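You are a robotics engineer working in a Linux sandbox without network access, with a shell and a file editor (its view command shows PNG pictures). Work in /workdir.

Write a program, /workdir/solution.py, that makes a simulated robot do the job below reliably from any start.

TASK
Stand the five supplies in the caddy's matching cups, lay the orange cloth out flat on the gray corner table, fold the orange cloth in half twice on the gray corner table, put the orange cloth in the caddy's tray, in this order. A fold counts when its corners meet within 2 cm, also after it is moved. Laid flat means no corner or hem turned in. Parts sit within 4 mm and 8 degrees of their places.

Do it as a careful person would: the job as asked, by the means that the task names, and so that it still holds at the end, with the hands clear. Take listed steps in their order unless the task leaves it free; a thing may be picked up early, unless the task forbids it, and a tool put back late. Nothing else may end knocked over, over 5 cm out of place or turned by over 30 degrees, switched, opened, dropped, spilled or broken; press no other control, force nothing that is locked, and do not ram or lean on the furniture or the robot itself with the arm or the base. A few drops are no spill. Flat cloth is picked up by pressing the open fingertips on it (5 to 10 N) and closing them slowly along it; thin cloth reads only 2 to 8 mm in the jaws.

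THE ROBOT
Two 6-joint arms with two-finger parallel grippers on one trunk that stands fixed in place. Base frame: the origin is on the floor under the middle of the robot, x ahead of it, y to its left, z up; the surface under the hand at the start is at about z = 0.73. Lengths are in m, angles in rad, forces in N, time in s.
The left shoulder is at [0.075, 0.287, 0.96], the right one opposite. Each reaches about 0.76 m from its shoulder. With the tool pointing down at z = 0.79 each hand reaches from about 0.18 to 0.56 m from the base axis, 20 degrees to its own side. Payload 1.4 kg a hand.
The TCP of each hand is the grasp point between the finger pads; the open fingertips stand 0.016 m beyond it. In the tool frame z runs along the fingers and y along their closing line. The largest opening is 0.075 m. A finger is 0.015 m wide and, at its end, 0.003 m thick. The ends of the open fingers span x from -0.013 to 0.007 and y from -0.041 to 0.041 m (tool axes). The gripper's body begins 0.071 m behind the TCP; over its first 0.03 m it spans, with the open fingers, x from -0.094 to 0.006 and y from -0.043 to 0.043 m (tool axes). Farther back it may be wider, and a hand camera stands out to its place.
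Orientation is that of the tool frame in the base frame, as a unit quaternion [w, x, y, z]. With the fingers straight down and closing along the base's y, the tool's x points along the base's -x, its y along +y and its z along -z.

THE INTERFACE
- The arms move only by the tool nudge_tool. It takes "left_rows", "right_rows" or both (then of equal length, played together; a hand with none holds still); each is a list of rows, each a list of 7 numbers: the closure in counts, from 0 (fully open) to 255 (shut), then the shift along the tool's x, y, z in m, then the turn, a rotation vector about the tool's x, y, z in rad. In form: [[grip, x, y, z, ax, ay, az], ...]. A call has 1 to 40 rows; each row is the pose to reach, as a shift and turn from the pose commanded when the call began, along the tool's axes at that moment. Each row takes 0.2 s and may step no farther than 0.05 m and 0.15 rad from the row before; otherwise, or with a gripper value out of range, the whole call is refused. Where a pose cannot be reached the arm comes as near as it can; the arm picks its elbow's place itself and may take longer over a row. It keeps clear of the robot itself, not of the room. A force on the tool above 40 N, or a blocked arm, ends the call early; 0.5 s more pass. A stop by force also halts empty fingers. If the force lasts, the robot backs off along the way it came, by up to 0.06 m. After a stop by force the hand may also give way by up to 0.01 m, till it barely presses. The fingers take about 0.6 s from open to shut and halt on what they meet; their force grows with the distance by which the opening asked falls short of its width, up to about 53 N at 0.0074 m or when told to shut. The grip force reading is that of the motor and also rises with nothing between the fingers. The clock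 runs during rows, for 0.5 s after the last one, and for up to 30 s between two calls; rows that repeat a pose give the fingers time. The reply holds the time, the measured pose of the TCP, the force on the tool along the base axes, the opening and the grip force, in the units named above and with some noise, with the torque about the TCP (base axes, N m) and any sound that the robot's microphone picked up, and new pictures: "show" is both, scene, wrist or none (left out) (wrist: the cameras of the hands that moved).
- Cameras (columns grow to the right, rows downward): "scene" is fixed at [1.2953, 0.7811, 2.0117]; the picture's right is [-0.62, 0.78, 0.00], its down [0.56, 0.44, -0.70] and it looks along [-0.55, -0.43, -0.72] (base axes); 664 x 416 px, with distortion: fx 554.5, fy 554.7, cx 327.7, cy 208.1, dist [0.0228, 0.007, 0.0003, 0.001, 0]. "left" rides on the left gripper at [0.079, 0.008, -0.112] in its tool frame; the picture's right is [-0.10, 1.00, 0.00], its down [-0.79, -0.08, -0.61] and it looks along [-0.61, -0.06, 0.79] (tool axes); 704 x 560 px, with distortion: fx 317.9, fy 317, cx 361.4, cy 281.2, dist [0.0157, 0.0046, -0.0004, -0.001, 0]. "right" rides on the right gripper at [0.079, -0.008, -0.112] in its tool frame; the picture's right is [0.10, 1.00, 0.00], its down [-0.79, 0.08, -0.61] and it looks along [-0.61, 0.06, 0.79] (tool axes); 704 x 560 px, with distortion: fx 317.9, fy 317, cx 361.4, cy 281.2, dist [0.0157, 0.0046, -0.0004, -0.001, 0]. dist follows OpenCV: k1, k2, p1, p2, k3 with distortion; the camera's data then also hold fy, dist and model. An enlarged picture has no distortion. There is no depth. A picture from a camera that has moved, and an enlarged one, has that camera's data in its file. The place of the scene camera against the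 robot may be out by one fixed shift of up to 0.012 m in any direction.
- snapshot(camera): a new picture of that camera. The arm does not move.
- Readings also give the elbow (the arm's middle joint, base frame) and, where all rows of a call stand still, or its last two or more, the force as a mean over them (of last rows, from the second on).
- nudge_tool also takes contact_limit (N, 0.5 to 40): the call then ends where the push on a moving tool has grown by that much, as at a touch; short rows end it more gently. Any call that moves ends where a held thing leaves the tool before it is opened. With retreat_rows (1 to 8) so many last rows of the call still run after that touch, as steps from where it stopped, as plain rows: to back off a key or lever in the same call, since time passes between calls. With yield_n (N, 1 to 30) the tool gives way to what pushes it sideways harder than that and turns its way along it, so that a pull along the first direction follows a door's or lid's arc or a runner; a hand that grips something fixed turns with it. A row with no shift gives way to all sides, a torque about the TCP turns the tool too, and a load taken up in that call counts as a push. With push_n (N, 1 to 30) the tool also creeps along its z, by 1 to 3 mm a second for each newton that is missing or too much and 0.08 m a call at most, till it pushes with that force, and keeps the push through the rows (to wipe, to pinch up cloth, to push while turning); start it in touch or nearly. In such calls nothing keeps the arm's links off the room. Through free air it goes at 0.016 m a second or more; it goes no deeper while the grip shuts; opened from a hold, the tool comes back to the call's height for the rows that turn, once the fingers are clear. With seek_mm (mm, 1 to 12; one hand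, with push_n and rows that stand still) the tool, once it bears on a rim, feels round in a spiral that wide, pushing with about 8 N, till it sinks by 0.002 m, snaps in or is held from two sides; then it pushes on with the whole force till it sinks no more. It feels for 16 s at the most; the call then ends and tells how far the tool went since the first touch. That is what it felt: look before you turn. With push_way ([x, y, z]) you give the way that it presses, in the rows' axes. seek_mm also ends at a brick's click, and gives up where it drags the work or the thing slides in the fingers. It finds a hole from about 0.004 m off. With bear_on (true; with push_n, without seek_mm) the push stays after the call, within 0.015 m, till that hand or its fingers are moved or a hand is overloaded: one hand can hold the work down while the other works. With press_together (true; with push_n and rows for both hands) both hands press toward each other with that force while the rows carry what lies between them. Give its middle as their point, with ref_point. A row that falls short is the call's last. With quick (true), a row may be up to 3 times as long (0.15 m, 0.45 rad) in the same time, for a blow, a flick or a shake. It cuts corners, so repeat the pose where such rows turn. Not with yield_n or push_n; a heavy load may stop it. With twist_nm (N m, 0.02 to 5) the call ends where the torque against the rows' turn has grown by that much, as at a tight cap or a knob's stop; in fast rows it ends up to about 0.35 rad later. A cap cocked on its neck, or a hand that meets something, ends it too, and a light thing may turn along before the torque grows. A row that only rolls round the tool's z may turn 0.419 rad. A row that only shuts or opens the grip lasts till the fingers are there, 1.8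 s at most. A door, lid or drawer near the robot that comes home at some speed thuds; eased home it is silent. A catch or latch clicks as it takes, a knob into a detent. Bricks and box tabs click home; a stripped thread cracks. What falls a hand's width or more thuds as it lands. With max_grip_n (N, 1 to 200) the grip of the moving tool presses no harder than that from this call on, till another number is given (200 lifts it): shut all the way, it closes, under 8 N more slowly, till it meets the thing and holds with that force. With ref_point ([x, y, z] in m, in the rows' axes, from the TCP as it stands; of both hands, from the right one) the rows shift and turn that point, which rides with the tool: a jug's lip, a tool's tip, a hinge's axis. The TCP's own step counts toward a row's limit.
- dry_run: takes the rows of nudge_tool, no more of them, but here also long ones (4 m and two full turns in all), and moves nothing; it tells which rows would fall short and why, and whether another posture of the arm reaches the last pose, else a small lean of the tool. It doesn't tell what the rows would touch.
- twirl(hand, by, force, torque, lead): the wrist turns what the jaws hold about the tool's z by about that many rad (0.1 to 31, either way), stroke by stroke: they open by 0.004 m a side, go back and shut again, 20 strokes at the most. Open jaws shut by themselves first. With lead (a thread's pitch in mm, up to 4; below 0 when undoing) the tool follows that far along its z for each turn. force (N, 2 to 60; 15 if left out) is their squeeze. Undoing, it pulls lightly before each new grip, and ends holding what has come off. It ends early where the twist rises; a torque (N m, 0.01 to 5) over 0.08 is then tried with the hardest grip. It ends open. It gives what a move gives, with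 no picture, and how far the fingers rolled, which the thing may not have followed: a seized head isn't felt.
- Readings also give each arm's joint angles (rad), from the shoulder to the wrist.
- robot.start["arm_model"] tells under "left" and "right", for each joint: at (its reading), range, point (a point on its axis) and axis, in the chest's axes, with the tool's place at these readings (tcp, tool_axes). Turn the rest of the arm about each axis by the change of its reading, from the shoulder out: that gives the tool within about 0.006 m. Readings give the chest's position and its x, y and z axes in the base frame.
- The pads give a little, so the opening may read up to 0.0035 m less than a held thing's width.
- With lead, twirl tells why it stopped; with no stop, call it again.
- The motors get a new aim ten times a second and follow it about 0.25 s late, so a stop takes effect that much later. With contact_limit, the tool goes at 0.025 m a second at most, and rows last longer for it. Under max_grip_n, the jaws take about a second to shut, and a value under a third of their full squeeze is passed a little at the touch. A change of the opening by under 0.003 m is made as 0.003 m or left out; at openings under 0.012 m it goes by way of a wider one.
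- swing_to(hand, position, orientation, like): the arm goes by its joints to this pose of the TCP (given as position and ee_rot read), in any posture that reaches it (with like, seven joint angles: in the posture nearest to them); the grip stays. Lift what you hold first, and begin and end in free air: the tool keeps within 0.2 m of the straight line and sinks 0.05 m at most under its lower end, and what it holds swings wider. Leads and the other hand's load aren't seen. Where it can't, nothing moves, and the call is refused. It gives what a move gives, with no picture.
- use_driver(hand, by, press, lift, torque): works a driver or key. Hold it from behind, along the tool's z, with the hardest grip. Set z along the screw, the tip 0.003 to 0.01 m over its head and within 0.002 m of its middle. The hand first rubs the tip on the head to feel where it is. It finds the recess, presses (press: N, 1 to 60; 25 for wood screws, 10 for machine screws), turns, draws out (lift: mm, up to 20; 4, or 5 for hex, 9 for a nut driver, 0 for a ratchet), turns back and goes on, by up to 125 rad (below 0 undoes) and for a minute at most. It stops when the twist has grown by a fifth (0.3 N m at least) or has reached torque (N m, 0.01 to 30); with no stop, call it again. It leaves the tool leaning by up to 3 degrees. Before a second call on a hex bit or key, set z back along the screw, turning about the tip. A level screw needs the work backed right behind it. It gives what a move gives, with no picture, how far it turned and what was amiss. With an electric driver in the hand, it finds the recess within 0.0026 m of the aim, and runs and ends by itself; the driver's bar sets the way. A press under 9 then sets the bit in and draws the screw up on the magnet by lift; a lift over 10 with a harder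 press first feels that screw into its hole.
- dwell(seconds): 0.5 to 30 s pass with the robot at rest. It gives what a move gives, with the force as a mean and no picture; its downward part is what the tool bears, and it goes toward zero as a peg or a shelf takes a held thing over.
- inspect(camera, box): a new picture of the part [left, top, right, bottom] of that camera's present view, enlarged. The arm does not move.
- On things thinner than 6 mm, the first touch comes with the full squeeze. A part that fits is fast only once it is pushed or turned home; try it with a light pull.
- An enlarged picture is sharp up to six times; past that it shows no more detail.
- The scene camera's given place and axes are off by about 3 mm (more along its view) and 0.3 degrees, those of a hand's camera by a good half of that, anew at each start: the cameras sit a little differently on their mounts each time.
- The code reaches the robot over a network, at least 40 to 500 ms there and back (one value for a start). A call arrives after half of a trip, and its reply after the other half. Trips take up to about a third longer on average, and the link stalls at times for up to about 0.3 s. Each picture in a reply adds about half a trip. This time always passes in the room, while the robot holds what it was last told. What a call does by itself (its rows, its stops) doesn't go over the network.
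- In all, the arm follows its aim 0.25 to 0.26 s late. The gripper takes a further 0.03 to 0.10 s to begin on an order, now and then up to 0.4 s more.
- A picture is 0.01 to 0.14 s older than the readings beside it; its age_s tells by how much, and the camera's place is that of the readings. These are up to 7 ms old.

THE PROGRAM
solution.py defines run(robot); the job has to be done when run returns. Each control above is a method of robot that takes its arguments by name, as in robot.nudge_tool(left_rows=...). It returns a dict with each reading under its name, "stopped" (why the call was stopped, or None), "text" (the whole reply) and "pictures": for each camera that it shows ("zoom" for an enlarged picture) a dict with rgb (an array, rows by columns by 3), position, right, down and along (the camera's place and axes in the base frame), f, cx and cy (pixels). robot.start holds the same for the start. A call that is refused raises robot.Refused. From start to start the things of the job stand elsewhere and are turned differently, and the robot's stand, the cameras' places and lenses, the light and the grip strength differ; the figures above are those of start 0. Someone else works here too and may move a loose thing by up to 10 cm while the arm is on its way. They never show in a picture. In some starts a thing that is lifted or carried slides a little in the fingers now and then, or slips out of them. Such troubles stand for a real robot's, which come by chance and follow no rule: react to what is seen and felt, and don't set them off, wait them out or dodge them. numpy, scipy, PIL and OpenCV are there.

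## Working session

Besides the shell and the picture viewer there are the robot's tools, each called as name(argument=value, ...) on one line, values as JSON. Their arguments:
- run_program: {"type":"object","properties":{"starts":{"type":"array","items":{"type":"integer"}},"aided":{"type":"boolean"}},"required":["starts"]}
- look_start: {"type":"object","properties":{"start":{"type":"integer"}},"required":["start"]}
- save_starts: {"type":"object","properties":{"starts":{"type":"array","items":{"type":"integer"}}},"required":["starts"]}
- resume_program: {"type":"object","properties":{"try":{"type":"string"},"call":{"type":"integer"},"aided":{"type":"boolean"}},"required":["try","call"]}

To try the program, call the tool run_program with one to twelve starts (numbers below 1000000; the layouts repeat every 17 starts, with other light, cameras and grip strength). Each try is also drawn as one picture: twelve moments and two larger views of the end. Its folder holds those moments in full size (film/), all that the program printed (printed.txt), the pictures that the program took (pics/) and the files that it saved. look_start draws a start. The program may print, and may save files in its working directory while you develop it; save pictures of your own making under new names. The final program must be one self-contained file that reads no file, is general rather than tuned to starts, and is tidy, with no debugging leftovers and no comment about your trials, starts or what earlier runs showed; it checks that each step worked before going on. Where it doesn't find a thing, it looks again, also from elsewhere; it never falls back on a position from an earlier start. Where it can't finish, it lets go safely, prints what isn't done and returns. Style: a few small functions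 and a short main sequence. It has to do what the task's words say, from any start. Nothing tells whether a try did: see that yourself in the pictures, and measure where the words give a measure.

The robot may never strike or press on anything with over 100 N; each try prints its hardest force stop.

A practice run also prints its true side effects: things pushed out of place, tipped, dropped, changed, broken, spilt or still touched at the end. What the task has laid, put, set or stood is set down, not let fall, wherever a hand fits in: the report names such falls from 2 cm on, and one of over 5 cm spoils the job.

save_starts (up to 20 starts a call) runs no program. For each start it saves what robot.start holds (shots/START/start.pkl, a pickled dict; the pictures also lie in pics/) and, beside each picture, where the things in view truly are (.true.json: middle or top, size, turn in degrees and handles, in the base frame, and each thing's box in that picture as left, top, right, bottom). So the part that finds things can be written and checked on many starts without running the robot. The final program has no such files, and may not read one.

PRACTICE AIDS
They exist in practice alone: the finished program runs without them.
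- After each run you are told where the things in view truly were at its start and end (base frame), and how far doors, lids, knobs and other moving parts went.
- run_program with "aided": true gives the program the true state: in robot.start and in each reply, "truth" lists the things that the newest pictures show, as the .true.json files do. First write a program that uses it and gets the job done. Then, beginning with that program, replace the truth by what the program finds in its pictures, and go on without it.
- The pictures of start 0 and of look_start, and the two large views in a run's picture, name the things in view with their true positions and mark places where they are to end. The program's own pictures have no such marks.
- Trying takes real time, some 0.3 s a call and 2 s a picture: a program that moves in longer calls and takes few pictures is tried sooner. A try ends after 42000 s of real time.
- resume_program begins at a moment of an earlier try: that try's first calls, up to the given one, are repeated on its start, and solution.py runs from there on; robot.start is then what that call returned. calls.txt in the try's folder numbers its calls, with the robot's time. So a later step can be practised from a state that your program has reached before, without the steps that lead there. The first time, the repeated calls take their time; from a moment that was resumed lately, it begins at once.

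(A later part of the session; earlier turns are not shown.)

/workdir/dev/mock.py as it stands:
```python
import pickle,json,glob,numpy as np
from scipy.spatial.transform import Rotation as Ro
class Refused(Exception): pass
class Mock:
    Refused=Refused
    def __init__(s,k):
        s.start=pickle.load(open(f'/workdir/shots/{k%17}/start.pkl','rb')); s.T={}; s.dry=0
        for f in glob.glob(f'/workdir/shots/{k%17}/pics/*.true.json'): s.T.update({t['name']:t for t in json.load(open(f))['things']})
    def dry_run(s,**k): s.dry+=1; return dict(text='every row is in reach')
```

```bash
cd /workdir; cat src/c_plan.py src/d_supplies.py
```

```text
# ---------------------------------------------------------------- planning the grips

def in_hand(pose, place):
    return np.r_[(place[:3] - pose[0]) @ pose[1], place[3:] @ pose[1]]


def in_room(pose, held):
    return np.r_[pose[0] + pose[1] @ held[:3], pose[1] @ held[3:]]


def holding(place, held, spin):
    """The hand's pose when a supply that sits at `held` in the tool frame is at `place`, spun so far about its axis."""
    axes = body_axes(place) @ turn(spin * UP) @ frame_of(held[3:], [0, 1, 0]).T
    return place[:3] - axes @ held[:3], axes


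def holdings(place, held):
    """The ways to hold it there: all round if it stands, else from above."""
    if place[5] > .9:
        return [holding(place, held, spin) for spin in np.arange(24) * np.pi / 12]
    return [min((holding(place, held, spin) for spin in (0, np.pi)), key=lambda pose: pose[1][2, 2])]


class Room:
    """What stands on the table, for a hand with the given opening to keep clear of."""

    def __init__(self, rig, opening, besides=None):
        (origin, axes), (x, y) = rig.caddy, PLATE
        corners = np.array([(-x, -y), (x, -y), (x, TRAY_END), (-x, TRAY_END), (-x, -y), (-x, CUP_ROW), (x, CUP_ROW)])
        walls = np.concatenate([np.linspace(corners[k], corners[k + 1], 30) for k in (0, 1, 2, 3, 5)])
        self.supplies = [s.surface(s.in_cup(rig.caddy) if s.done else s.place) for s in rig.supplies
                         if s is not besides and (s.done or s.place is not None)]
        self.points = np.concatenate([rig.soft, origin + np.c_[walls, np.full(len(walls), RIM - .004)] @ axes.T, *self.supplies])
        self.give = .02 * (np.arange(len(self.points)) < len(rig.soft))
        parts = hand_parts(opening)
        self.faces = [np.unique(ConvexHull(part).equations.round(5), axis=0) for part in parts]
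        self.corners = np.concatenate(parts[2:])

    def gap(self, pose):
        """The least gap between the hand and the table or anything on it."""
        p, axes = pose
        near = norm(self.points - p) < .25
        local = np.c_[(self.points[near] - p) @ axes, np.ones(near.sum())].T
        gaps = [((faces @ local).max(0) + self.give[near]).min(initial=1) for faces in self.faces]
        return min(*gaps, p[2] + (self.corners @ axes[2]).min() - TABLE - .008)


class Planner:
    """Chooses how the right hand takes one supply and where it sets it down, clear of everything else."""

    def __init__(self, rig, supply):
        self.rig, self.supply, self.opening = rig, supply, 2 * supply.radius + .016
        self.room, (origin, axes) = Room(rig, self.opening, supply), rig.caddy
        spots = origin + np.array([(0, -.035, 0), (-.04, -.045, 0), (.04, -.045, 0), (0, 0, 0), (0, -.07, 0)]) @ axes.T
        self.spots = [spot for spot in spots if all(norm((other - spot)[:, :2]).min() > .06 for other in self.room.supplies)]

    def cost(self, pose):
        p, axes = pose
        reach = [norm((point - self.rig.right.shoulder)[:2]) for point in (p, p - .2 * axes[:, 2])]
        if reach[1] > max(.44, reach[0] + .02):  # the wrist would swing out over unseen ground
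            return np.inf
        roll = 1 - axes[:2, 0] @ unit((self.rig.right.shoulder - p)[:2])
        return (max(0, .012 - self.room.gap(pose)) / .004) ** 2 + 6 * (1 + axes[2, 2]) + .3 * roll + 3 * apart((p, self.rig.right.pose[1]), pose)

    def cheapest(self, options, limit):
        """Of options that are tuples of poses, the cheapest one under the limit that the arm can reach."""
        arm = self.rig.right
        for cost, poses in sorted(((sum(map(self.cost, poses)), poses) for poses in options), key=lambda o: o[0]):
            if cost >= limit:
                break
            if all(arm.solve(raised(pose, up), margin=.12) is not None for pose in poses for up in (.035, 0)):
                if all(self.rig.allows({arm: arm.route(pose, TRANSIT)}) for pose in poses):
                    return cost, poses[0]
        return np.inf, None

    def grips(self, place, angle, along):
        """Poses that grip the supply `along` its axis from its middle, with the fingers at this angle to it."""
        axis = np.array([-np.sin(angle), 0, -np.cos(angle)])
        return [raised(pose, .005 * (place[5] <= .9)) for pose in holdings(place, np.r_[-along * axis, axis])]

    def releases(self, goal, held):
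        supply, floor = self.supply, TABLE + FLOOR
        if goal == 'cup':
            return [(pose,) for pose in holdings(supply.in_cup(self.rig.caddy), held)]
        if goal == 'stand':
            return [(pose,) for spot in self.spots for pose in holdings(supply.resting(spot, z=floor), held)]
        places = [supply.resting(spot, heading, floor) for spot in self.spots for heading in np.arange(12) * np.pi / 6]
        return [(*holdings(place, held), *self.grips(place, -.8, supply.grip)) for place in places]

    def plan(self):
        """Cost, grip and goal: straight to the cup, else stood in the tray, else laid there the right way round."""
        supply, best = self.supply, (np.inf, None, None)
        if supply.place[5] > .9:
            upright = [(angle, supply.grip) for angle in (0, .15, .3, .45, -.2, .6, .75)]
            stages = ('cup', upright, 0), ('stand', upright, 10)
        else:
            across = [(side * np.pi / 2 + tilt, along) for tilt in (0, .25, -.25, .5) for side in (1, -1) for along in (0, .015, -.015)]
            stages = ('stand', [(angle, supply.grip) for angle in (-.8, -.72, -.88)], 0), ('lay', across, 8)
        for goal, choices, detour in stages:
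            for angle, along in choices:
                limit = min(best[0], 60) - detour
                taking, grip = self.cheapest(zip(self.grips(supply.place, angle, along)), limit)
                if grip:
                    leaving, release = self.cheapest(self.releases(goal, in_hand(grip, supply.place)), limit - taking)
                    if release:
                        best = taking + leaving + detour, grip, goal
        return best


# ---------------------------------------------------------------- standing the supplies in their cups

def following(pose, old, new):
    """The pose moved along with a supply that goes from the old place to the new one."""
    swing = turn(np.cross(old[3:], new[3:]))
    return new[:3] + swing @ (pose[0] - old[:3]), swing @ pose[1]


def holds(arm, supply):
    return abs(arm.width - 2 * supply.radius + .001) < .005


def take(rig, supply, grip, opening):
    """Checks the supply's place from close by and grips it. Returns where it sits in the hand, or None."""
    arm, old = rig.right, supply.place
    arm.opening, heading = opening, heading_of(-grip[1][:, 0])
    radial, tilt = heading_of(grip[0] - arm.shoulder), np.clip(np.arcsin(-grip[1][2, 0]), 0, .2)
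    visit(rig, arm, (look_at(level(old, max(old[2], TABLE + .03)), h, tilt + more, .24, .3)
                     for h in (heading, radial) for more in (0, .15, .3, .45)))
    place, (match,) = supply.checked([rig.look(arm)], old)
    supply.place = place if match > (.6 if supply.colour == 'white' else .7) else None
    if supply.place is None or place[3:] @ old[3:] < .95:
        return None
    grip = following(grip, old, place)
    rig.move({arm: [arm.leaned((level(grip[0], TABLE + .13), grip[1])), raised(grip, .04)]})
    rig.settle({arm: raised(grip, .04)}, .004, 2)
    rig.move({arm: [grip]}, step=.012)
    rig.settle({arm: grip}, .003, 3)
    held = in_hand(arm.pose, place) * [1, 0, 1, 1, 0, 1]
    rig.set_fingers([arm], 0, max_grip_n=45)
    supply.place = None
    return held if holds(arm, supply) else None


def watch(rig, point):
    """Sets the left hand where its camera sees the point aslant from the left."""
    rig.left.opening, heading = 0, heading_of(rig.caddy[1][:, 1])
    visit(rig, rig.left, (look_at(point, heading + swing, tilt, distance, .33)
                          for distance in (.42, .47, .37) for swing in (-.95, -1.2, -.7, -1.5) for tilt in (.55, .7, .4)))


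def regard(rig, supply, held):
    """Looks at the supply in the hand with both cameras. Returns where it now sits and the correction of the hand's pose."""
    side, own = rig.look(rig.left), rig.look(rig.right)
    rig.cov[:3, :3] += np.diag([.002, .002, .01]) ** 2  # a touch shifts the caddy
    expected = in_room(own.pose, held)
    sight_caddy(rig, [side, own], [supply.surface(expected)])
    nearer = [points for s in rig.supplies if s.done for points in [s.surface(s.in_cup(rig.caddy))]
              if norm(points.mean(0) - side.eye) < norm(expected[:3] - side.eye)]
    views, fits = [own.without([], hand=False), side.without(nearer + rig.right.shapes())], []
    for wide in .6, 2.5:
        spread = np.kron(np.eye(2), own.pose[1]) * [.003 * wide, .0015, .005 * wide, .06 * wide, .015, .06 * wide]
        place, matches = supply.fit(views, in_room(own.pose, held), spread @ spread.T, (6, 4, 4, 3, 2, 2))
        fits.append((matches.sum() - .05 * wide, in_hand(own.pose, place)))
    return max(fits, key=lambda fit: fit[0])[1], own.correction


class Landing:
    """The last centimetres of the held supply's way to its seat."""

    def __init__(self, rig, supply, held, correction, seat):
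        self.rig, self.arm, self.supply, self.held, self.correction, self.seat = rig, rig.right, supply, held, correction, seat
        self.owed = 0.  # how far the hand has been sent down without going

    @property
    def foot(self):
        place = in_room(twisted(self.arm.pose, self.correction), self.held)
        return place[:3] - self.supply.half * place[3:]

    @property
    def off(self):
        """From where the foot belongs to where it is."""
        return self.foot - self.seat[:3] + self.supply.half * self.seat[3:]

    def steer(self, *shifts):
        self.rig.play({self.arm: [self.arm.row(self.arm.steering(self.foot, shift)) for shift in shifts]})

    def aim(self, height):
        """Sinks to just over this height above the seat, closing in on the middle meanwhile."""
        for _ in range(6):
            gap = self.off[2] - height
            if norm(self.off[:2]) < .0012 and gap < .006:
                return
            shift = level(-self.off, -np.clip(.6 * (gap - .003), 0, .008) if gap > .001 else .006)
            self.steer(shift / 2, shift)

    def lower(self):
        """Goes down in short strokes till it is there or something bears it."""
        for _ in range(8):
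            before = self.off[2]
            if before < .001 or self.owed > .007:
                return
            stroke = min(before + .002, .008)
            self.steer(-stroke / 2 * UP, -stroke * UP)
            self.owed += stroke + self.off[2] - before

    def enter(self):
        """Lowers it into its cup, feeling round in widening circles if it rests on the rim. Tells whether it went in."""
        self.aim(RIM - FLOOR)
        self.lower()
        for radius in .006, .009, .012, .015:
            if self.off[2] < .012:
                break
            self.steer(*(radius * way(angle)[:2] for angle in np.arange(8) * np.pi / 3.5), np.zeros(2))
            self.owed = .006 if self.off[2] > .017 else 0
            self.lower()
        return self.off[2] < .012

    def ease(self):
        """Finishes the way down and takes the push off."""
        self.owed = min(self.owed, .004)
        self.lower()
        self.steer(max(self.owed, .002) * UP)


def insert(rig, supply, held, correction, release):
    """Stands the supply in its cup, starting over if it stays on the rim. Returns where it then sits in the hand."""
    arm, depth = rig.right, RIM - FLOOR
    for _ in range(4):
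        if (release[1] @ held[3:])[2] < .93 or not holds(arm, supply):
            break
        upright = twisted(following(release, in_room(release, held), supply.in_cup(rig.caddy)), -correction)
        rig.move({arm: [raised(upright, depth + .024), raised(upright, depth + .016)]}, step=.02)
        held, correction = regard(rig, supply, held)
        landing = Landing(rig, supply, held, correction, supply.in_cup(rig.caddy))
        if norm(landing.off[:2]) < .015 and holds(arm, supply):
            supply.done = landing.enter()
            if supply.done:
                landing.ease()
                break
            rig.move({arm: [raised(arm.pose, .03)]}, step=.015)
    return held


def set_down(rig, supply, held, correction, release, seat):
    """Lowers the supply to a seat on a flat surface."""
    arm, release = rig.right, twisted(following(release, in_room(release, held), seat), -correction)
    rig.move({arm: [raised(release, .03), raised(release, .018)]}, step=.02)
    rig.settle({arm: raised(release, .012)}, .004, 2)
    landing = Landing(rig, supply, held, correction, seat)
    landing.lower()
    landing.ease()
    supply.place = seat if holds(arm, supply) else None


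def put(rig, supply, held, goal, grip):
    """Carries the supply to its cup or the tray; the tray also takes what will not go in its cup, else it goes back."""
    arm, goals, home = rig.right, ['cup', 'cup', 'stand', 'stand', 'lay'], in_room(grip, held)
    for goal in goals[goals.index(goal):]:
        planner = Planner(rig, supply)
        release = holds(arm, supply) and planner.cheapest(planner.releases(goal, held), 99)[1]
        if not release:
            continue
        rig.move({arm: arm.route(arm.leaned(raised(release, .06)), TRANSIT)})
        seat, correction, caddy = in_room(release, held), np.zeros(6), rig.caddy
        if goal == 'lay':
            sight_caddy(rig, [rig.look(arm)], [supply.surface(in_room(arm.pose, held))])
        elif holds(arm, supply):
            watch(rig, seat[:3] + .01 * UP)
            held, correction = regard(rig, supply, held)
        as_planned = goal == 'lay' or apart(caddy, rig.caddy) < .015 and (release[1] @ held[3:])[2] > .97
        if as_planned and holds(arm, supply):
            if goal != 'cup':
                return set_down(rig, supply, held, correction, release, np.r_[seat[:3] + rig.caddy[0] - caddy[0], seat[3:]])
            held = insert(rig, supply, held, correction, release)
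            if supply.done:
                return
        park(rig, rig.left)
    if holds(arm, supply):
        rig.move({arm: arm.route(arm.leaned(raised(grip, .06)), TRANSIT)})
        set_down(rig, supply, held, np.zeros(6), grip, home)


def let_go(rig, opening):
    """Opens the right hand gently, draws it straight up and takes the left one out of its way."""
    arm = rig.right
    arm.opening = min(arm.width, opening)
    rig.set_fingers([arm], opening, 3)
    rig.move({arm: [arm.leaned(raised(arm.pose, .05))]}, step=.015)
    if rig.left.pose[0][1] < .35:
        park(rig, rig.left)


def check_cups(rig):
    """Looks at the row of cups from two sides and notes which supplies truly stand in them."""
    arm, (origin, axes) = rig.right, rig.caddy
    arm.opening, point, views = 0, origin + axes @ [0, CUP_ROW, .03], []
    for swings in (.4, .2, 0), (-.4, -.6, -.2):
        if visit(rig, arm, (look_at(point, heading_of(axes[:, 1]) + swing, tilt, .32, .25) for swing in swings for tilt in (.4, .6, .2))):
            views.append(rig.look(arm))
    if views:
        sight_caddy(rig, views)
        for supply in rig.supplies:
            seat = supply.in_cup(rig.caddy)
            place, matches = supply.checked(views, seat)
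            supply.done = matches.max() > .4 and norm(place[:3] - seat[:3]) < .008


def stand_supplies(rig):
    """Brings every supply to its cup, the standing and easy ones first."""
    last_seen = None
    for _ in range(22):
        if all(s.done for s in rig.supplies):
            check_cups(rig)
        if any(not s.done and s.place is None for s in rig.supplies):
            survey(rig, last_seen)
        plans = []
        for supply in sorted((s for s in rig.supplies if not s.done and s.place is not None), key=lambda s: s.place[5] < .9):
            planner = Planner(rig, supply)
            plans.append((*planner.plan(), supply, planner.opening))
            if plans[-1][0] < 5:
                break
        cost, grip, goal, supply, opening = min(plans, key=lambda plan: plan[0], default=[None] * 5)
        if not grip:
            break
        last_seen = supply.place[:3]
        held = take(rig, supply, grip, opening)
        if held is not None:
            put(rig, supply, held, goal, rig.right.pose)
        let_go(rig, opening)
    missing = [s.name for s in rig.supplies if not s.done]
    if missing:
        raise Failed('not in their cups: ' + ', '.join(missing))
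```

```bash
cd /workdir; cat src/b_find.py src/e_see.py src/f_cloth.py
```

```text
# ---------------------------------------------------------------- finding the supplies

BEVEL = .001


class Supply:
    """A round body with a cap. Its place is six numbers: its middle, then its axis toward the cap."""

    def __init__(self, name, colour, length, radius, seam, cap_radius, grip):
        self.name, self.colour, self.radius, self.half = name, colour, radius, length / 2
        self.seam, self.grip = seam - self.half, grip - self.half
        self.sections = ([(-self.half, self.half, radius)] if cap_radius == radius else
                         [(-self.half, self.seam, radius), (self.seam, self.half, cap_radius)])
        self.place, self.done = None, False

    def resting(self, point, heading=None, z=TABLE + .003):
        """Its place when it stands at the point, or lies there with its cap toward `heading`."""
        return np.r_[level(point, z + self.half), UP] if heading is None else np.r_[level(point, z + self.radius), way(heading)]

    def in_cup(self, caddy):
        return self.resting(caddy[0] + caddy[1] @ [CUPS[self.colour][0], CUP_ROW, 0], z=TABLE + FLOOR)

    def surface(self, place):
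        """Points that cover its sides."""
        out = np.array([way(angle) for angle in np.arange(16) * np.pi / 8])
        points = [h * UP + radius * out for low, high, radius in self.sections for h in np.linspace(low, high, 2 + int((high - low) / .006))]
        return place[:3] + np.concatenate(points) @ body_axes(place).T

    def outline(self, places, eye):
        """For each place, the silhouette of each section as a loop of points."""
        middle, axis = places[:, None, :3], unit(places[:, None, 3:])
        along = ((eye - middle) * axis).sum(2, keepdims=True)
        near = eye - middle - along * axis
        arc, side, loops = np.linspace(-.9, .9, 9)[:, None], np.linspace(.07, .93, 7)[:, None], []
        for low, high, radius in self.sections:
            edge = np.arccos(np.minimum(radius / norm(near), 1))[..., None]
            end = lambda faces_eye: np.where(faces_eye, np.pi - (np.pi - edge) * arc, edge * arc)
            angle = np.concatenate([end(along < low), edge + 0 * side, end(along > high)[:, ::-1], 0 * side - edge], 1)
            low, high = (at + sign * BEVEL * np.minimum(1, abs(along - at) / norm(near)[..., None]) for at, sign in ((low, 1), (high, -1)))
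            height = low + (high - low) * np.r_[0 * arc, side, 0 * arc + 1, side[::-1]]
            loops.append(middle + height * axis + radius * (np.cos(angle) * unit(near) + np.sin(angle) * np.cross(axis, unit(near))))
        return np.stack(loops, 1)

    def match(self, view, places, blur):
        """How well the view's colours and edges bear out each place: up to 1, and 0 where nothing can be seen."""
        layers = view.layers(self.colour, blur)
        loops = view.project(self.outline(places, view.eye))
        along = np.roll(loops, -1, 2) - np.roll(loops, 1, 2)
        out = unit(along)[..., ::-1] * [-1, 1] * blur
        core = (loops + loops.mean(2, keepdims=True)) / 2
        inner, outer, core, free = (cv2.remap(image, np.float32(at).reshape(len(places), -1, 2), None, cv2.INTER_LINEAR) for image, at in
                                    ((layers, loops - out), (layers, loops + out), (layers, core), (view.free, loops)))
        step = norm(inner[..., :3] - outer[..., :3])
        value = .45 * step / (step + 25) + .5 * (inner[..., 3] - outer[..., 3]) + .3 * core[..., 3] - .25
        weight = norm(along).reshape(len(places), -1)
        return 2 * (value * weight * free).sum(1) / weight.sum(1)

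    def fit(self, views, place, cov, blurs):
        """The place near the given one that fits the views best, and its match in each."""
        prior = np.linalg.inv(cov)

        def score(places, step):
            off = places - place
            return sum(self.match(view, places, blurs[step]) for view in views) - .004 * (off @ prior * off).sum(1)

        found = cross_entropy(score, place, cov, [.0002] * 3 + [.003] * 3, len(blurs), 400)
        root, loops = np.linalg.cholesky(prior).T, lambda view, x: view.project(self.outline(x[None], view.eye))[0]
        for reach in 4, 3, 2:
            edges = [trace(view, at.reshape(-1, 2), unit(np.roll(at, -1, 1) - np.roll(at, 1, 1)).reshape(-1, 2), reach)
                     for view in views for at in [loops(view, found)]]

            def misses(x):
                off = [((loops(view, x).reshape(-1, 2) - at) * normals).sum(1)[ok] for view, (at, normals, ok) in zip(views, edges)]
                return np.r_[np.concatenate([np.sign(d) * np.sqrt(np.log1p((4 * d / reach) ** 2)) for d in off]), root @ (x - place)]

            found = least_squares(misses, found, x_scale=np.sqrt(np.diag(cov)), max_nfev=8).x
        found[3:] = unit(found[3:])
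        return found, np.array([self.match(view, found[None], 1.5)[0] for view in views])

    def seam_depth(self, view, place):
        """How dark a line shows where the cap's seam would be."""
        near = unit(np.cross(place[3:], np.cross(view.eye - place[:3], place[3:])))
        ring = self.radius * turn(np.linspace(-.7, .7, 9)[:, None] * place[3:]) @ near
        pixels = view.project(place[:3] + ring + (self.seam + np.arange(-.006, .006, .0005))[:, None, None] * place[3:])
        bright = (sample(np.float32(view.rgb.max(2)), pixels) * sample(view.free, pixels)).mean(1)
        return (np.minimum(bright[:-10], bright[10:]) - bright[5:-5]).max()

    def find(self, views, caddy):
        """Searches the views for it, standing or lying, and notes its place if it is there."""
        cell = .005
        grid = plane(TABLE + .018, cell)
        votes, count = 0, .7
        for view in views:
            pixels = view.project(grid)
            votes, count = votes + sample(view.colour(self.colour), pixels), count + sample(view.free, pixels)
        votes = np.float32(votes / count * (norm((grid - self.in_cup(caddy)[:3])[..., :2]) > self.radius + .015))
        peaks = cv2.GaussianBlur(votes, (0, 0), .7 * self.radius / cell) - cv2.GaussianBlur(votes, (0, 0), 3 * self.radius / cell)
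        results = []
        for _ in range(6 if self.colour == 'white' else 2):
            peak = grid.reshape(-1, 3)[peaks.argmax()]
            peaks[norm(grid - peak) < .04] = 0
            around = peak + plane(0, .006, (-.024, -.024), (.025, .025)).reshape(-1, 3)
            for headings in [None], np.arange(0, np.pi, .26):
                places = np.array([self.resting(point, heading) for point in around for heading in headings])
                scores = sum(self.match(view, places, 3) for view in views)
                results.append((scores.max(), places[scores.argmax()]))
        cov = np.diag([.005, .005, .004, .1, .1, .1]) ** 2
        fits = [self.fit(views, place, cov, (3, 3, 2, 2, 1.5, 1.5)) for _, place in sorted(results, key=lambda r: -r[0])[:2]]
        place, scores = max(fits, key=lambda fit: fit[1].sum())
        if (scores > .5).sum() >= 2:
            self.place = self.checked(views, place)[0]

    def checked(self, views, place):
        """Its place near the given one, with the cap's end told anew if it lies, and its match."""
        lean = .012 if place[5] > .995 else .05
        cov = np.diag([.006, .006, .003, lean, lean, lean]) ** 2
        axes = [UP] if place[5] > .995 else [place[3:]] if place[5] > .6 else [place[3:], -place[3:]]
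        fits = [self.fit(views, np.r_[place[:3], axis], cov, (4, 3, 3, 2, 2, 1.5)) for axis in axes]
        return max(fits, key=lambda fit: fit[1].sum() if len(self.sections) > 1 else sum(self.seam_depth(v, fit[0]) for v in views))


def body_axes(place):
    return frame_of(place[3:], way(heading_of(place[3:]) + np.pi / 2))


def new_supplies():
    return [Supply('oil bottle', 'blue', .070, .0105, .0515, .0065, .044),
            Supply('grease jar', 'yellow', .045, .021, .030, .021, .040),
            Supply('needle tube', 'red', .075, .008, .056, .008, .062),
            Supply('alcohol bottle', 'white', .095, .018, .077, .0113, .067),
            Supply('glue stick', 'purple', .085, .0125, .0665, .0125, .072)]


def soft_heap(views):
    """Points that fill what every view shows as teal cloth."""
    grid = np.concatenate([plane(z, .012).reshape(-1, 3) for z in np.arange(TABLE + .01, TABLE + .13, .015)])
    teal = sum(sample(cv2.morphologyEx(v.colour('teal'), cv2.MORPH_CLOSE, np.ones((15, 15))), v.project(grid)) for v in views)
    seen = sum(sample(v.free, v.project(grid)) for v in views)
    return grid[(seen > 1) & (teal > .8 * seen)]


def survey(rig, first=None):
    """Looks at one part of the table after another till every supply that is not in its cup has been seen."""
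    arm, views = rig.right, []
    arm.opening = 0
    spots = [first] * (first is not None) + [(.44, -.5), (.29, -.53), rig.caddy[0], (.56, -.28), (.42, .08), (.3, -.7)]
    for spot in spots:
        point = level(spot, TABLE + .03)
        for swing in -.9, .9:
            heading = heading_of(point - arm.shoulder)
            if visit(rig, arm, (look_at(point, heading + swing * less, tilt, distance)
                                for less in (1, .6) for distance in (.4, .34) for tilt in (.2, .05, .35, .5, -.15))):
                views.append(rig.look(arm))
        for supply in rig.supplies:
            if not supply.done and len(views) > 1:
                supply.find(views[-6:], rig.caddy)
        if all(s.done or s.place is not None for s in rig.supplies):
            break
    if not len(rig.soft):
        rig.soft = soft_heap(views)


# ---------------------------------------------------------------- seeing the cloth

CLOTH_CELL = .002


def orange_at(view, points):
    """Whether the view shows cloth at the points; it looks paler the more aslant it is seen."""
    return sample(view.colour('orange'), view.project(points)) > .1 + .45 * unit(view.eye - points)[..., 2]


class Outline:
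    """The cloth as the views show it from above. Its corners go round from the near right one to the near left one."""

    def __init__(self, views, z=TABLE + .002):
        grid = plane(z, CLOTH_CELL, (.1, -.45), (.9, .8))
        seen = sum(sample(view.free, view.project(grid)) for view in views)
        orange = sum(orange_at(view, grid) * 1. for view in views) > .49 * np.maximum(seen, 1)
        _, labels, stats, _ = cv2.connectedComponentsWithStats(cv2.erode(np.uint8(orange), np.ones((5, 5))))
        mask = orange & (cv2.dilate(np.uint8(labels == 1 + np.argmax(np.r_[stats[1:, 4], 0])), np.ones((9, 9))) > 0)
        self.points, self.area = grid[mask], mask.sum() * CLOTH_CELL ** 2
        self.whole = self.area > .003 and (seen[cv2.dilate(np.uint8(mask), np.ones((5, 5))) > 0] > 0).all()
        if self.area > .003:
            angle = np.radians((cv2.minAreaRect(np.float32(self.points[:, :2]))[2] + 45) % 90 - 45)
            self.corners = np.array([self.points[np.argmax(self.points @ way(angle + k * np.pi / 4))] for k in (-3, -1, 1, 3)])
            self.sides = norm(np.roll(self.corners, -1, 0) - self.corners)


def see_cloth(rig, point):
    """Looks down at the cloth with the left hand, from more places if need be, till all its outline has been seen."""
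    arm, views = rig.left, []
    arm.opening = 0
    for swing, shift in (-.9, 0), (.3, 0), (-.6, -.15), (0, .1), (-1.2, 0), (0, -.3):
        aim = level(point, TABLE) + [0, shift, 0]
        heading = heading_of(aim - arm.shoulder)
        if visit(rig, arm, (look_at(aim, heading + swing * less, tilt, distance, .42)
                            for distance in (.45, .4) for less in (1, .6) for tilt in (.1, .3, -.1, .5, .7))):
            views.append(rig.look(arm))
            cloth = Outline(views)
            if cloth.whole:
                return cloth
            if cloth.area > .003:
                point = cloth.points.mean(0) - [0, shift, 0]
    raise Failed('the cloth was not found')


def corner_in(view, near, outward):
    """The cloth's corner that points `outward` near the given point, as this view shows it; or None."""
    grid = level(near, 0) + plane(TABLE + .003, .001, (-.05, -.05), (.05, .05))
    points = grid[cv2.morphologyEx(np.uint8(orange_at(view, grid)), cv2.MORPH_OPEN, np.ones((3, 3))) > 0]
    if len(points) < 100:
        return None
    corner = points[np.argsort(points @ outward)[-4:]].mean(0)
    clear = sample(view.free, view.project(corner + .002 * outward)[None])[0] and abs(corner - near)[:2].max() < .047
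    return corner if clear else None


# ---------------------------------------------------------------- handling the cloth

SIDE = .302
INSET = .012
HANG = .18


def fingertip(pose):
    return pose[0] + pose[1] @ [np.clip(-.05 * pose[1][2, 0] - .004, -.013, .005), 0, FINGERTIP]


def tip_at(point, axes, height=0.):
    """The pose that has the fingertips so far above this point of the table."""
    return level(point, TABLE + height) - fingertip((0, axes)), axes


def stance(room, arm, point, heading, tilt, height=0., twist=.45):
    """The pose with the fingertips over the point that is clear and in reach, with as little more twist and tilt as may be."""
    options = itertools.product(np.arange(-8, 9) * .15, np.arange(0, .86 + 1.5 * height - tilt, .07))
    for swing, more in sorted(options, key=lambda option: abs(option[0]) + .8 * option[1]):
        pose = tip_at(point, hand_axes(heading + swing, tilt + more), height)
        if abs(swing) < twist + .01 and (pose[0] + pose[1] @ CAMERA)[0] > .205 and room.gap(pose) > .008:
            if arm.solve(raised(pose, .01), margin=.1) is not None:
                return pose
    raise Failed('the cloth is out of reach')


class Hold:
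    """Both hands on the ends of a line across the cloth: in line if there is room for that, else leaning toward each other."""

    def __init__(self, rig, right, left):
        self.rig, self.arms, self.room = rig, (rig.right, rig.left), Room(rig, .04)
        self.spots, self.heading, self.span = [right, left], heading_of(left - right), norm(left - right)
        self.styles = ((0, .3), (0, .1)) if self.span > .2 else ((0, .68), (np.pi, .68))

    def poses(self, points, heading, height, twist):
        return [stance(self.room, arm, point, heading + back, tilt, height, twist)
                for arm, point, (back, tilt) in zip(self.arms, points, self.styles)]

    def carrying(self, middle, heading, height):
        half = (self.span / 2 - .002) * way(heading)
        return self.poses((middle - half, middle + half), heading, height, 1.2)

    def move(self, stops, **options):
        return self.rig.move(dict(zip(self.arms, map(list, zip(*stops)))), **options)

    def approach(self):
        """Brings the open hands near the spots, drawn back along the fingers."""
        self.axes = [axes for _, axes in self.poses(self.spots, self.heading, 0, .45)]
        near = [(p - .08 * axes[:, 2], axes) for p, axes in map(tip_at, self.spots, self.axes)]
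        for arm in self.arms:
            arm.opening = .04
        self.move([[arm.leaned((level(p - .04 * axes[:, 2], TRANSIT), axes)) for arm, (p, axes) in zip(self.arms, near)], near], step=.04)

    def edges(self, lengths):
        """For each hand, the corners that it sees at these distances before and behind its spot."""
        ahead, found = way(self.heading - np.pi / 2), []
        for arm, spot, out in zip(self.arms, self.spots, (-way(self.heading), way(self.heading))):
            view = self.rig.look(arm)
            found.append([corner_in(view, spot + INSET * out + length * ahead, unit(out + np.sign(length) * ahead)) for length in lengths])
        return found

    def pinch(self, opening, force):
        """Presses the open fingertips on the spots, closes them slowly and lifts a little."""
        rig = self.rig
        above = lambda height: [tip_at(spot, axes, height) for spot, axes in zip(self.spots, self.axes)]
        for arm in self.arms:
            arm.opening = opening
        self.move([above(.025), above(.012)], step=.02)
        rig.settle(dict(zip(self.arms, above(.009))), .0025, 4)
        self.move([above(0)], step=.004)
        rig.press(self.arms, force)
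        rig.set_fingers(self.arms, 0, int(opening / .005), max_grip_n=200)
        rig.set_fingers(self.arms, 0, 2)
        rig.press(self.arms, -force)
        self.move([[tip_at(fingertip(arm.pose), axes, .03) for arm, axes in zip(self.arms, self.axes)]], step=.012)

    def lay(self, end, heading, onward, run_up, floor=0.):
        """Lifts the cloth till it hangs and trails it down, toward `onward`, so that the hands come to rest round `end`."""
        middle, start = np.mean(self.spots, 0), end - (.147 + run_up) * onward
        stops = [self.carrying(middle, self.heading, height) for height in (.09, HANG)]
        stops += [self.carrying(middle + share * (start - middle), self.heading + share * (heading - self.heading), HANG)
                  for share in (.25, .5, .75, 1, 1)]
        down = [self.carrying(end - back * onward, heading, floor + height) for back, height in ((.147, .135), (.084, .08), (.021, .025), (0, .008))]
        self.move(stops, step=.025)
        self.move(down, step=.015)
        self.rig.settle(dict(zip(self.arms, self.carrying(end, heading, floor + .005))), .004, 1)

    def release(self, shift):
        self.rig.set_fingers(self.arms, .025, 4)
        poses = [(arm.pose[0] + shift, arm.pose[1]) for arm in self.arms]
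        self.move([[arm.leaned(raised(pose, up)) for arm, pose in zip(self.arms, poses)] for up in (.004, .08)], step=.015)


def caddy_left(rig):
    origin, axes = rig.caddy
    return (origin + box((-PLATE[0], PLATE[0]), (-PLATE[1], PLATE[1]), [0]) @ axes.T)[:, 1].max()
```

```bash
cd /workdir; cat dev/dbg.py dev/sup.py dev/exp10.py dev/sim.py; cat dev/mk.sh; ls; nproc
```

```text
# ---- dev helpers
import os,pickle,time
np.set_printoptions(suppress=True,precision=3,linewidth=200)
START=int(os.getcwd().split('start')[-1]) if 'start' in os.getcwd() else 0
DBG=dict(n=0)
def tr(r,name): return next((t for t in r.get('truth',[]) if t['name']==name),None)
def zoom(rig,c,rad,name):
    robot=rig.robot
    if 's' not in DBG: DBG['s']=robot.start['pictures']['scene'] if 'scene' in robot.start.get('pictures',{}) else robot.snapshot(camera='scene')['pictures']['scene']
    p=DBG['s']; d=np.array(c)-p['position']; z=d@p['along']; u=np.array([p['f']*(d@p['right'])/z+p['cx'],p['f']*(d@p['down'])/z+p['cy']]); w=rad*p['f']/z
    H,W=p['rgb'].shape[:2]; u=np.clip(u,[w*1.3,w*.82],[W-1-w*1.3,H-1-w*.82])
    r=robot.inspect(camera='scene',box=[int(b) for b in(u[0]-w*1.3,u[1]-w*.82,u[0]+w*1.3,u[1]+w*.82)])
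    DBG['n']+=1; cv2.imwrite('z%02d_%s.jpg'%(DBG['n'],name),r['pictures']['zoom']['rgb'][...,::-1]); return r
def keep(view,name):
    DBG['n']+=1; cv2.imwrite('z%02d_%s.jpg'%(DBG['n'],name),view.rgb[...,::-1])
def gaps(r):
    t=tr(r,'orange cloth')
    if not t: return None
    C=np.array(t['own_corners']); return [int(1e3*norm(C[i]-C[j])) for i,j in((0,1),(2,3),(1,2),(0,3),(0,2),(1,3))]
_call=Rig.call
def _logged(self,control,**k):
    r=_call(self,control,**k); DBG['c']=DBG.get('c',0)+1; DBG['r']=r
    opts={a:(len(b) if a.endswith('rows') else np.round(b,2).tolist() if isinstance(b,list) else b) for a,b in k.items()}
    extra={a:b for a,b in r.items() if not a.startswith(('left','right','chest','stopped in')) and a not in('t','text','truth','pictures','stopped')}
    with open('trace.txt','a') as f:
        print(DBG['c'],r['t'],opts,*[f"| {a.side[0]} {a.pose[0]} q{a.q.round(2)} w{a.width} F{r[a.side+'_wrist_force']}" for a in self.arms if a.side+'_rows' in k],[l for l in r['text'].split('\n') if not l.startswith(('left_','right_','chest','t:','truth')) and 'png' not in l and 'joints allow' not in l and l] or '',file=f)
    #with open('texts.txt','a') as f: print(DBG['c'],[l for l in r['text'].split('\n') if not l.startswith(('left_','right_','chest','t:','truth'))],'\n',file=f)
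    if r['t']>DBG.get('cap',400): raise TimeUp()
    return r
class TimeUp(Exception): pass
Rig.call=_logged
def dump(view,tag,**k):
    d={a:b for a,b in view.__dict__.items() if a not in('maps','free','whole','rgb','arm')}
    with open('views.pkl','ab') as f: pickle.dump(dict(tag=tag,t=DBG['r']['t'],view=d|dict(arm=view.arm.__dict__),jpg=cv2.imencode('.jpg',view.rgb,[cv2.IMWRITE_JPEG_QUALITY,95])[1],whole=cv2.imencode('.png',view.whole)[1],truth=DBG['r'].get('truth'),**k),f)
NAMES=dict(white='alcohol bottle',purple='glue stick',yellow='grease jar',red='needle tube',blue='oil bottle')
mm=lambda v:np.round(np.array(v)*1e3).astype(int).tolist()
m1=lambda v:np.round(np.array(v)*1e3,1).tolist()
def log(*a):
    with open('log.txt','a') as f: print('%.0f'%DBG['r']['t'],*[str(x).replace(', ',',') for x in a],file=f)
def wrap(name,show,owner=None):
    f=getattr(owner,name) if owner else globals()[name]
    def g(*a,**k):
        r=f(*a,**k); log(name,show(r,*a,**k)); return r
    setattr(owner,name,g) if owner else globals().__setitem__(name,g)
_look=Rig.look
def _l(self,arm):
    v=_look(self,arm); DBG['v']=v; DBG.setdefault('T',{}).update({t['name']:t for t in DBG['r'].get('truth') or []})
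    dump(v,'look',state=self.state.copy(),cov=self.cov.copy(),done=[s.done for s in self.supplies],arms=[dict(a.__dict__) for a in self.arms]); return v
Rig.look=_l
_allows=Rig.allows
def _a(self,paths):
    rows={arm.side+'_rows':[arm.row(r) for r in arm.readings_for(poses)] for arm,poses in paths.items()}
    try: t=self.robot.dry_run(**rows)['text']
    except self.robot.Refused as e: t='fall short refused '+str(e)
    if 'fall short' in t:
        with open('dry.txt','a') as f: print(DBG['r']['t'],[(a.side,len(p),p[-1][0]) for a,p in paths.items()],t[:130].replace('\n',' '),file=f)
    return 'fall short' not in t
Rig.allows=_a

def _reg(r,rig,s,held0,**k):
    held,c=r; place=in_room(twisted(rig.right.pose,c),held); t=DBG['T'].get(s.name); k=DBG['T'].get('green caddy'); o=''
    if t and k:
        C=(level(k['centre'],TABLE),turn(np.radians(k['yaw'])*UP)); o=f"err{mm(place[:3]-s.in_cup(rig.caddy)[:3]-(t['centre']-s.in_cup(C)[:3]))} tilt {np.degrees(np.arccos(place[5])):.0f}/{t['tilt']}"
    return f"{s.colour} held{mm(held[:3])} {np.degrees(np.arctan2(-held[3],-held[5])):.0f} corr{mm(c[:3])} off{mm(place[:3]-s.half*place[3:]-s.in_cup(rig.caddy)[:3]+s.half*UP)} m{DBG['m']} {o}"
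_fit=Supply.fit
def _f(self,*a): r=_fit(self,*a); DBG['m']=r[1].round(1).tolist(); return r
Supply.fit=_f
_steer=Landing.steer
def _s(self,*shifts): _steer(self,*shifts); DBG.setdefault('st',[]).append(('W' if len(shifts)>2 else '')+','.join(map(str,mm(self.off)))+'/%.0f'%self.arm.push)
Landing.steer=_s
wrap('aim',lambda r,l,h:(len(DBG.get('st',[])),DBG.pop('st',[0])[-1:]),Landing); wrap('enter',lambda r,l:(bool(r),' '.join(DBG.pop('st',[]))),Landing); wrap('ease',lambda r,l:' '.join(DBG.pop('st',[])),Landing)
wrap('regard',_reg); wrap('take',lambda r,rig,s,g,o:(s.colour,r is not None and mm(r[:3]),rig.right.width)); wrap('put',lambda r,rig,s,h,g,*a:(s.colour,g,bool(s.done)))
wrap('survey',lambda r,rig,*a:[(s.colour,s.place is not None and int(s.place[5]>.9)) for s in rig.supplies if not s.done]); wrap('check_cups',lambda r,rig:[bool(s.done) for s in rig.supplies])
def begin(robot):
    rig=Rig(robot); rig.set_fingers(rig.arms,0); park(rig,*rig.arms)
    for arm in rig.arms: calibrate(rig,arm); park(rig,arm)
    return rig
def run_supplies(robot):
    rig=begin(robot)
    try: stand_supplies(rig)
    except Failed as e: print(e)
    park(rig,rig.right)
def true_corners(rig):
    t=tr(rig.robot.snapshot(camera='scene'),'orange cloth'); DBG['C']=C=np.array(t['own_corners']); return C,t['lies_open'],t['top_z']
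def show_cloth(rig,cloth,name):
    C,op,top=true_corners(rig); err=[mm((c-C[norm(C-c).argmin()])[:2]) for c in cloth.corners]
    log(name,'sides',mm(cloth.sides),'area %.4f'%cloth.area,'gaps',gaps(dict(truth=[dict(name='orange cloth',own_corners=C)])),op,top,'NR',mm(cloth.corners[0][:2]),'yaw %.0f'%np.degrees(heading_of(cloth.corners[1]-cloth.corners[0])),'err',err); keep(DBG['v'],name)
def truth_note(rig,name,c,rad=.2):
    C,op,top=true_corners(rig); log(name,'gaps',gaps(dict(truth=[dict(name='orange cloth',own_corners=C)])),op,top,mm(C),[float(a.width) for a in rig.arms]); zoom(rig,c,rad,name)
_mv=Hold.move
def _m(self,stops,**k):
    ok=self.rig.allows(dict(zip(self.arms,map(list,zip(*stops))))); st=_mv(self,stops,**k)
    if st or not ok: log('MOVE',ok,st)
    return st
Hold.move=_m
def centred(rig,cloth,force):
    C=cloth.corners; a,b=(C[0]+C[1])/2,(C[2]+C[3])/2; v=unit(b-a); hold=Hold(rig,a+INSET*v,b-INSET*v); hold.approach()
    E=hold.edges((-.151,.151))
    for i,(e,s) in enumerate(zip(E,(1,-1))):
        if e[0] is not None and e[1] is not None: new=(e[0]+e[1])/2+s*INSET*v; log(' hover',i,mm(new-hold.spots[i]),mm(norm(e[0]-e[1]))); hold.spots[i]=new
        else: log(' hover',i,'blind',[x is None for x in e])
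    hold.pinch(.04,force); E=hold.edges((-.125,.125)); ah=way(hold.heading-np.pi/2)
    log(' pinched',[[None if c is None else mm((c-fingertip(a.pose))@ah) for c in e] for a,e in zip(hold.arms,E)],'off',[mm((fingertip(a.pose)-s)@ah) for a,s in zip(hold.arms,hold.spots)],'tilt',[round(float(np.arccos(-x[2,2])),2) for x in hold.axes])
    return hold
def tug(rig,cloth,goal,yaw,mode):
    C=cloth.corners; u=unit(C[3]-C[0]); ahead=np.cross(u,UP); mid=(C[0]+C[3])/2+.151*ahead; d=unit(level(goal-mid,0)); rot=yaw-heading_of(ahead); room=Room(rig,.075)
    if mode==2: arms=rig.right,rig.left; spots=[C[0]+.025*u+.02*ahead,C[3]-.025*u+.02*ahead]; heads=[heading_of(spots[0]-rig.right.shoulder),np.pi/2]; op=0
    else: arms=rig.left,; spots=[mid+d*(.135,.07)[mode]]; heads=[(heading_of(d)+np.pi/2)%np.pi-np.pi/2]; op=.075
    for a in arms: a.opening=op
    P=[stance(room,a,s,h,(.3 if a is rig.right else 0)) for a,s,h in zip(arms,spots,heads)]
    rig.move({a:[a.leaned(raised(p,.12)),a.leaned(raised(p,.05)),raised(p,.02)] for a,p in zip(arms,P)}); rig.settle({a:raised(p,.006) for a,p in zip(arms,P)},.004,2)
    rig.move({a:[p] for a,p in zip(arms,P)},step=.004); opt={} if mode==2 else dict(push_n=5,push_way=(-UP@arms[0].pose[1]).tolist())
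    rig.press(arms,7) if mode==2 else rig.play({a:[a.row(a.reading)]*4 for a in arms},**opt)
    path={a:[tip_at(mid+k*(goal-mid)+turn(k*rot*UP)@(s-mid),turn(k*rot*(a is rig.left)*UP)@p[1],fingertip(a.pose)[2]-TABLE) for k in(.5,1)] for a,s,p in zip(arms,spots,P)}
    st=rig.move(path,step=.012,**opt)
    log('tug',mode,mm(goal-mid),'rot %.0f'%np.degrees(rot),st,[mm(fingertip(a.pose)-fingertip(path[a][-1])) for a in arms],[a.push for a in arms])
    rig.move({a:[raised(a.pose,.03),a.leaned(raised(a.pose,.1))] for a in arms},step=.02)
def run_cloth(robot,mode,var):
    rig=begin(robot); R,L=rig.right,rig.left
    for s in rig.supplies: s.done=True
    cloth=see_cloth(rig,[.5,.33]); show_cloth(rig,cloth,'start'); left=caddy_left(rig)
    if mode is not None:
        goal=np.array([.42,max(left+.1,.11)+.151,TABLE]); park(rig,L); tug(rig,cloth,goal,-.15,mode); park(rig,R); truth_note(rig,'slid',goal,.25)
        cloth=see_cloth(rig,goal); show_cloth(rig,cloth,'slid')
    hold=centred(rig,cloth,8); truth_note(rig,'pinch1',np.mean(hold.spots,0),.25)
    end=np.array([.41,max(left+.2,.19),TABLE]); hold.lay(end,0,way(np.pi/2),.05); hold.release(way(np.pi/2)*(.005,.025)[var%2]); park(rig,R,L); truth_note(rig,'fold1',end-[0,.07,0])
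    cloth=see_cloth(rig,end-[0,.07,0]); show_cloth(rig,cloth,'one'); park(rig,L)
    hold=centred(rig,cloth,(10,15)[var//2%2]); mid=np.mean(hold.spots,0); truth_note(rig,'pinch2',mid)
    end=level([.43,mid[1]],TABLE); hold.lay(end,np.pi/2,way(0),.04); hold.release(way(0)*(.005,.025)[var%2]); park(rig,R,L); truth_note(rig,'fold2',end-[.07,0,0],.15)
    cloth=see_cloth(rig,end-[.07,0,0]); show_cloth(rig,cloth,'two'); park(rig,L)
    C=cloth.corners; v=unit(C[2]-C[1]); back=np.cross(UP,v); op,ins=((.04,.012),(.05,.02),(.03,.005))[var%3]
    hold=Hold(rig,C[1]+INSET*v+ins*back,C[2]-INSET*v+ins*back); hold.approach(); rig.look(R); rig.look(L); hold.pinch(op,12); rig.look(R); rig.look(L); truth_note(rig,'pinch3',end-[.05,0,0],.15)
    o,a=rig.caddy; end=o+a@[0,-.098,0]; hold.lay(end,heading_of(-a[:,0]),-a[:,1],.01,FLOOR); hold.release(0); park(rig,R,L); truth_note(rig,'tray',o,.17)
def run(robot):
    DBG['cap']=420; k=START//17
    try:
        if k<3: run_supplies(robot)
        else: run_cloth(robot,None if k<9 else (k-9)%3,k)
    except (TimeUp,Failed) as e: print('ended',repr(e))
"""Kinematic stand-in for the robot: ideal moves, flat drawing of the cloth."""
import sys,os,pickle,numpy as np,cv2; sys.path.insert(0,'/workdir/dev')
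from mock import Mock
from scipy.spatial.transform import Rotation as Ro
class Sim(Mock):
    def __init__(s,k,M):
        super().__init__(k); s.M=M; s.r={a:b for a,b in s.start.items() if a!='pictures'}; s.arms={d:M.Arm(d,s.start,np.zeros(12)) for d in('left','right')}
        s.mount={d:(s.start['pictures'][d],a.reading) for d,a in s.arms.items()}; s.poly=np.array(s.T['orange cloth']['own_corners']); s.poly[:,2]=.732; s.short=[]
    def nudge_tool(s,show=None,**k):
        M=s.M; pics={}
        for d,a in s.arms.items():
            if d+'_rows' not in k: continue
            p,R=a.reading; rows=np.array(k[d+'_rows']); st=np.diff(np.r_[np.zeros((1,6)),rows[:,1:]],axis=0); assert len(rows)<=40 and M.norm(st[:,:3]).max()<.0501
            for row in rows:
                pose=p+R@row[1:4],R@M.turn(row[4:]); q=a.solve(pose,a.q,0)
                if q is None: s.short.append((d,pose[0].round(3).tolist(),round(s.r['t']))); q=a.solve(pose,None,0)
                if q is not None: a.q=q
            a.reading=pose; x,y,z,w=Ro.from_matrix(pose[1]).as_quat(); J=np.zeros(7); J[a.JOINTS]=a.q
            s.r.update({d+'_position':pose[0],d+'_ee_rot':[w,x,y,z],d+'_joint angles':J,d+'_width':max(.002,.075*(1-row[0]/255))}); a.read(s.r)
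            if show:
                c,(p0,R0)=s.mount[d]; W=lambda pose:pose[1]@R0.T; pic=dict(c,position=pose[0]+W(pose)@(c['position']-p0),**{n:W(pose)@c[n] for n in('right','down','along')}); pic.pop('dist',0)
                t=a.pose; H,Wd=c['rgb'].shape[:2]; u,v=np.meshgrid(np.arange(Wd),np.arange(H)); ray=(pic['along']+((u-c['cx'])/c['f'])[...,None]*pic['right']+((v-c['cy'])/c['f'])[...,None]*pic['down'])@(W(t)@W(pose).T).T
                e=t[0]+W(t)@(c['position']-p0); G=e+ray*((.732-e[2])/np.minimum(ray[...,2:],-.01)); sg=np.array([np.cross(b-a_,G-a_)[...,2] for a_,b in zip(s.poly,np.roll(s.poly,-1,0))])
                im=np.full((H,Wd,3),150,np.uint8); im[(sg>0).all(0)|(sg<0).all(0)]=(240,130,30); pic['rgb']=im; pics[d]=pic
        s.r['t']+=.5+.2*len(rows); return dict(s.r,stopped=None,text='',pictures=pics,truth=[])
    def snapshot(s,camera): return dict(truth=[dict(name='orange cloth',own_corners=s.poly,lies_open=1,top_z=.73)],pictures=s.start['pictures'])
    def inspect(s,**k): return dict(pictures=dict(zoom=dict(rgb=np.zeros((4,4,3),np.uint8))))
def setup(k):
    os.makedirs(f'/tmp/sim_start{k}',exist_ok=True); os.chdir(f'/tmp/sim_start{k}'); os.system('rm -f *'); import importlib.util as I
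    sp=I.spec_from_file_location('sol','/workdir/solution.py'); M=I.module_from_spec(sp); sp.loader.exec_module(M); S=Sim(k,M); M.dump=lambda *a,**k:0
    def begin(robot):
        rig=M.Rig(robot); g=S.T['green caddy']; rig.state[:3]=*g['centre'][:2],np.radians(g['yaw']); rig.set_fingers(rig.arms,0); M.park(rig,*rig.arms); return rig
    M.begin=begin; lay=M.Hold.lay
    def l(h,end,heading,onward,*a):
        lay(h,end,heading,onward,*a); w=(h.span/2+.012)*M.way(heading); S.poly=M.level(end,.732)+np.array([w+.019*onward,-w+.019*onward,-w-.132*onward,w-.132*onward])
    M.Hold.lay=l
    return M,S
if __name__=='__main__':
    for k in map(int,sys.argv[1:]):
        M,S=setup(k); tug=M.tug
        def t(rig,cloth,goal,yaw,mode): tug(rig,cloth,goal,yaw,mode); S.poly=M.level(goal,.732)+np.array([(1,1,0),(1,-1,0),(-1,-1,0),(-1,1,0)])*.151@M.turn(yaw*M.UP).T
        M.tug=t; print('==',k,k%17); M.run(S); print([l.split()[1] for l in open('log.txt')][-1],'t',round(S.r['t']),'short',S.short[:1],len(S.short),[l.strip() for l in open('log.txt') if 'blind' in l])
#!/bin/bash
cd /workdir; cat src/[a-z]_*.py > dev/prog.py
dev
pics
runs
shots
solution.py
src
start0
2
```

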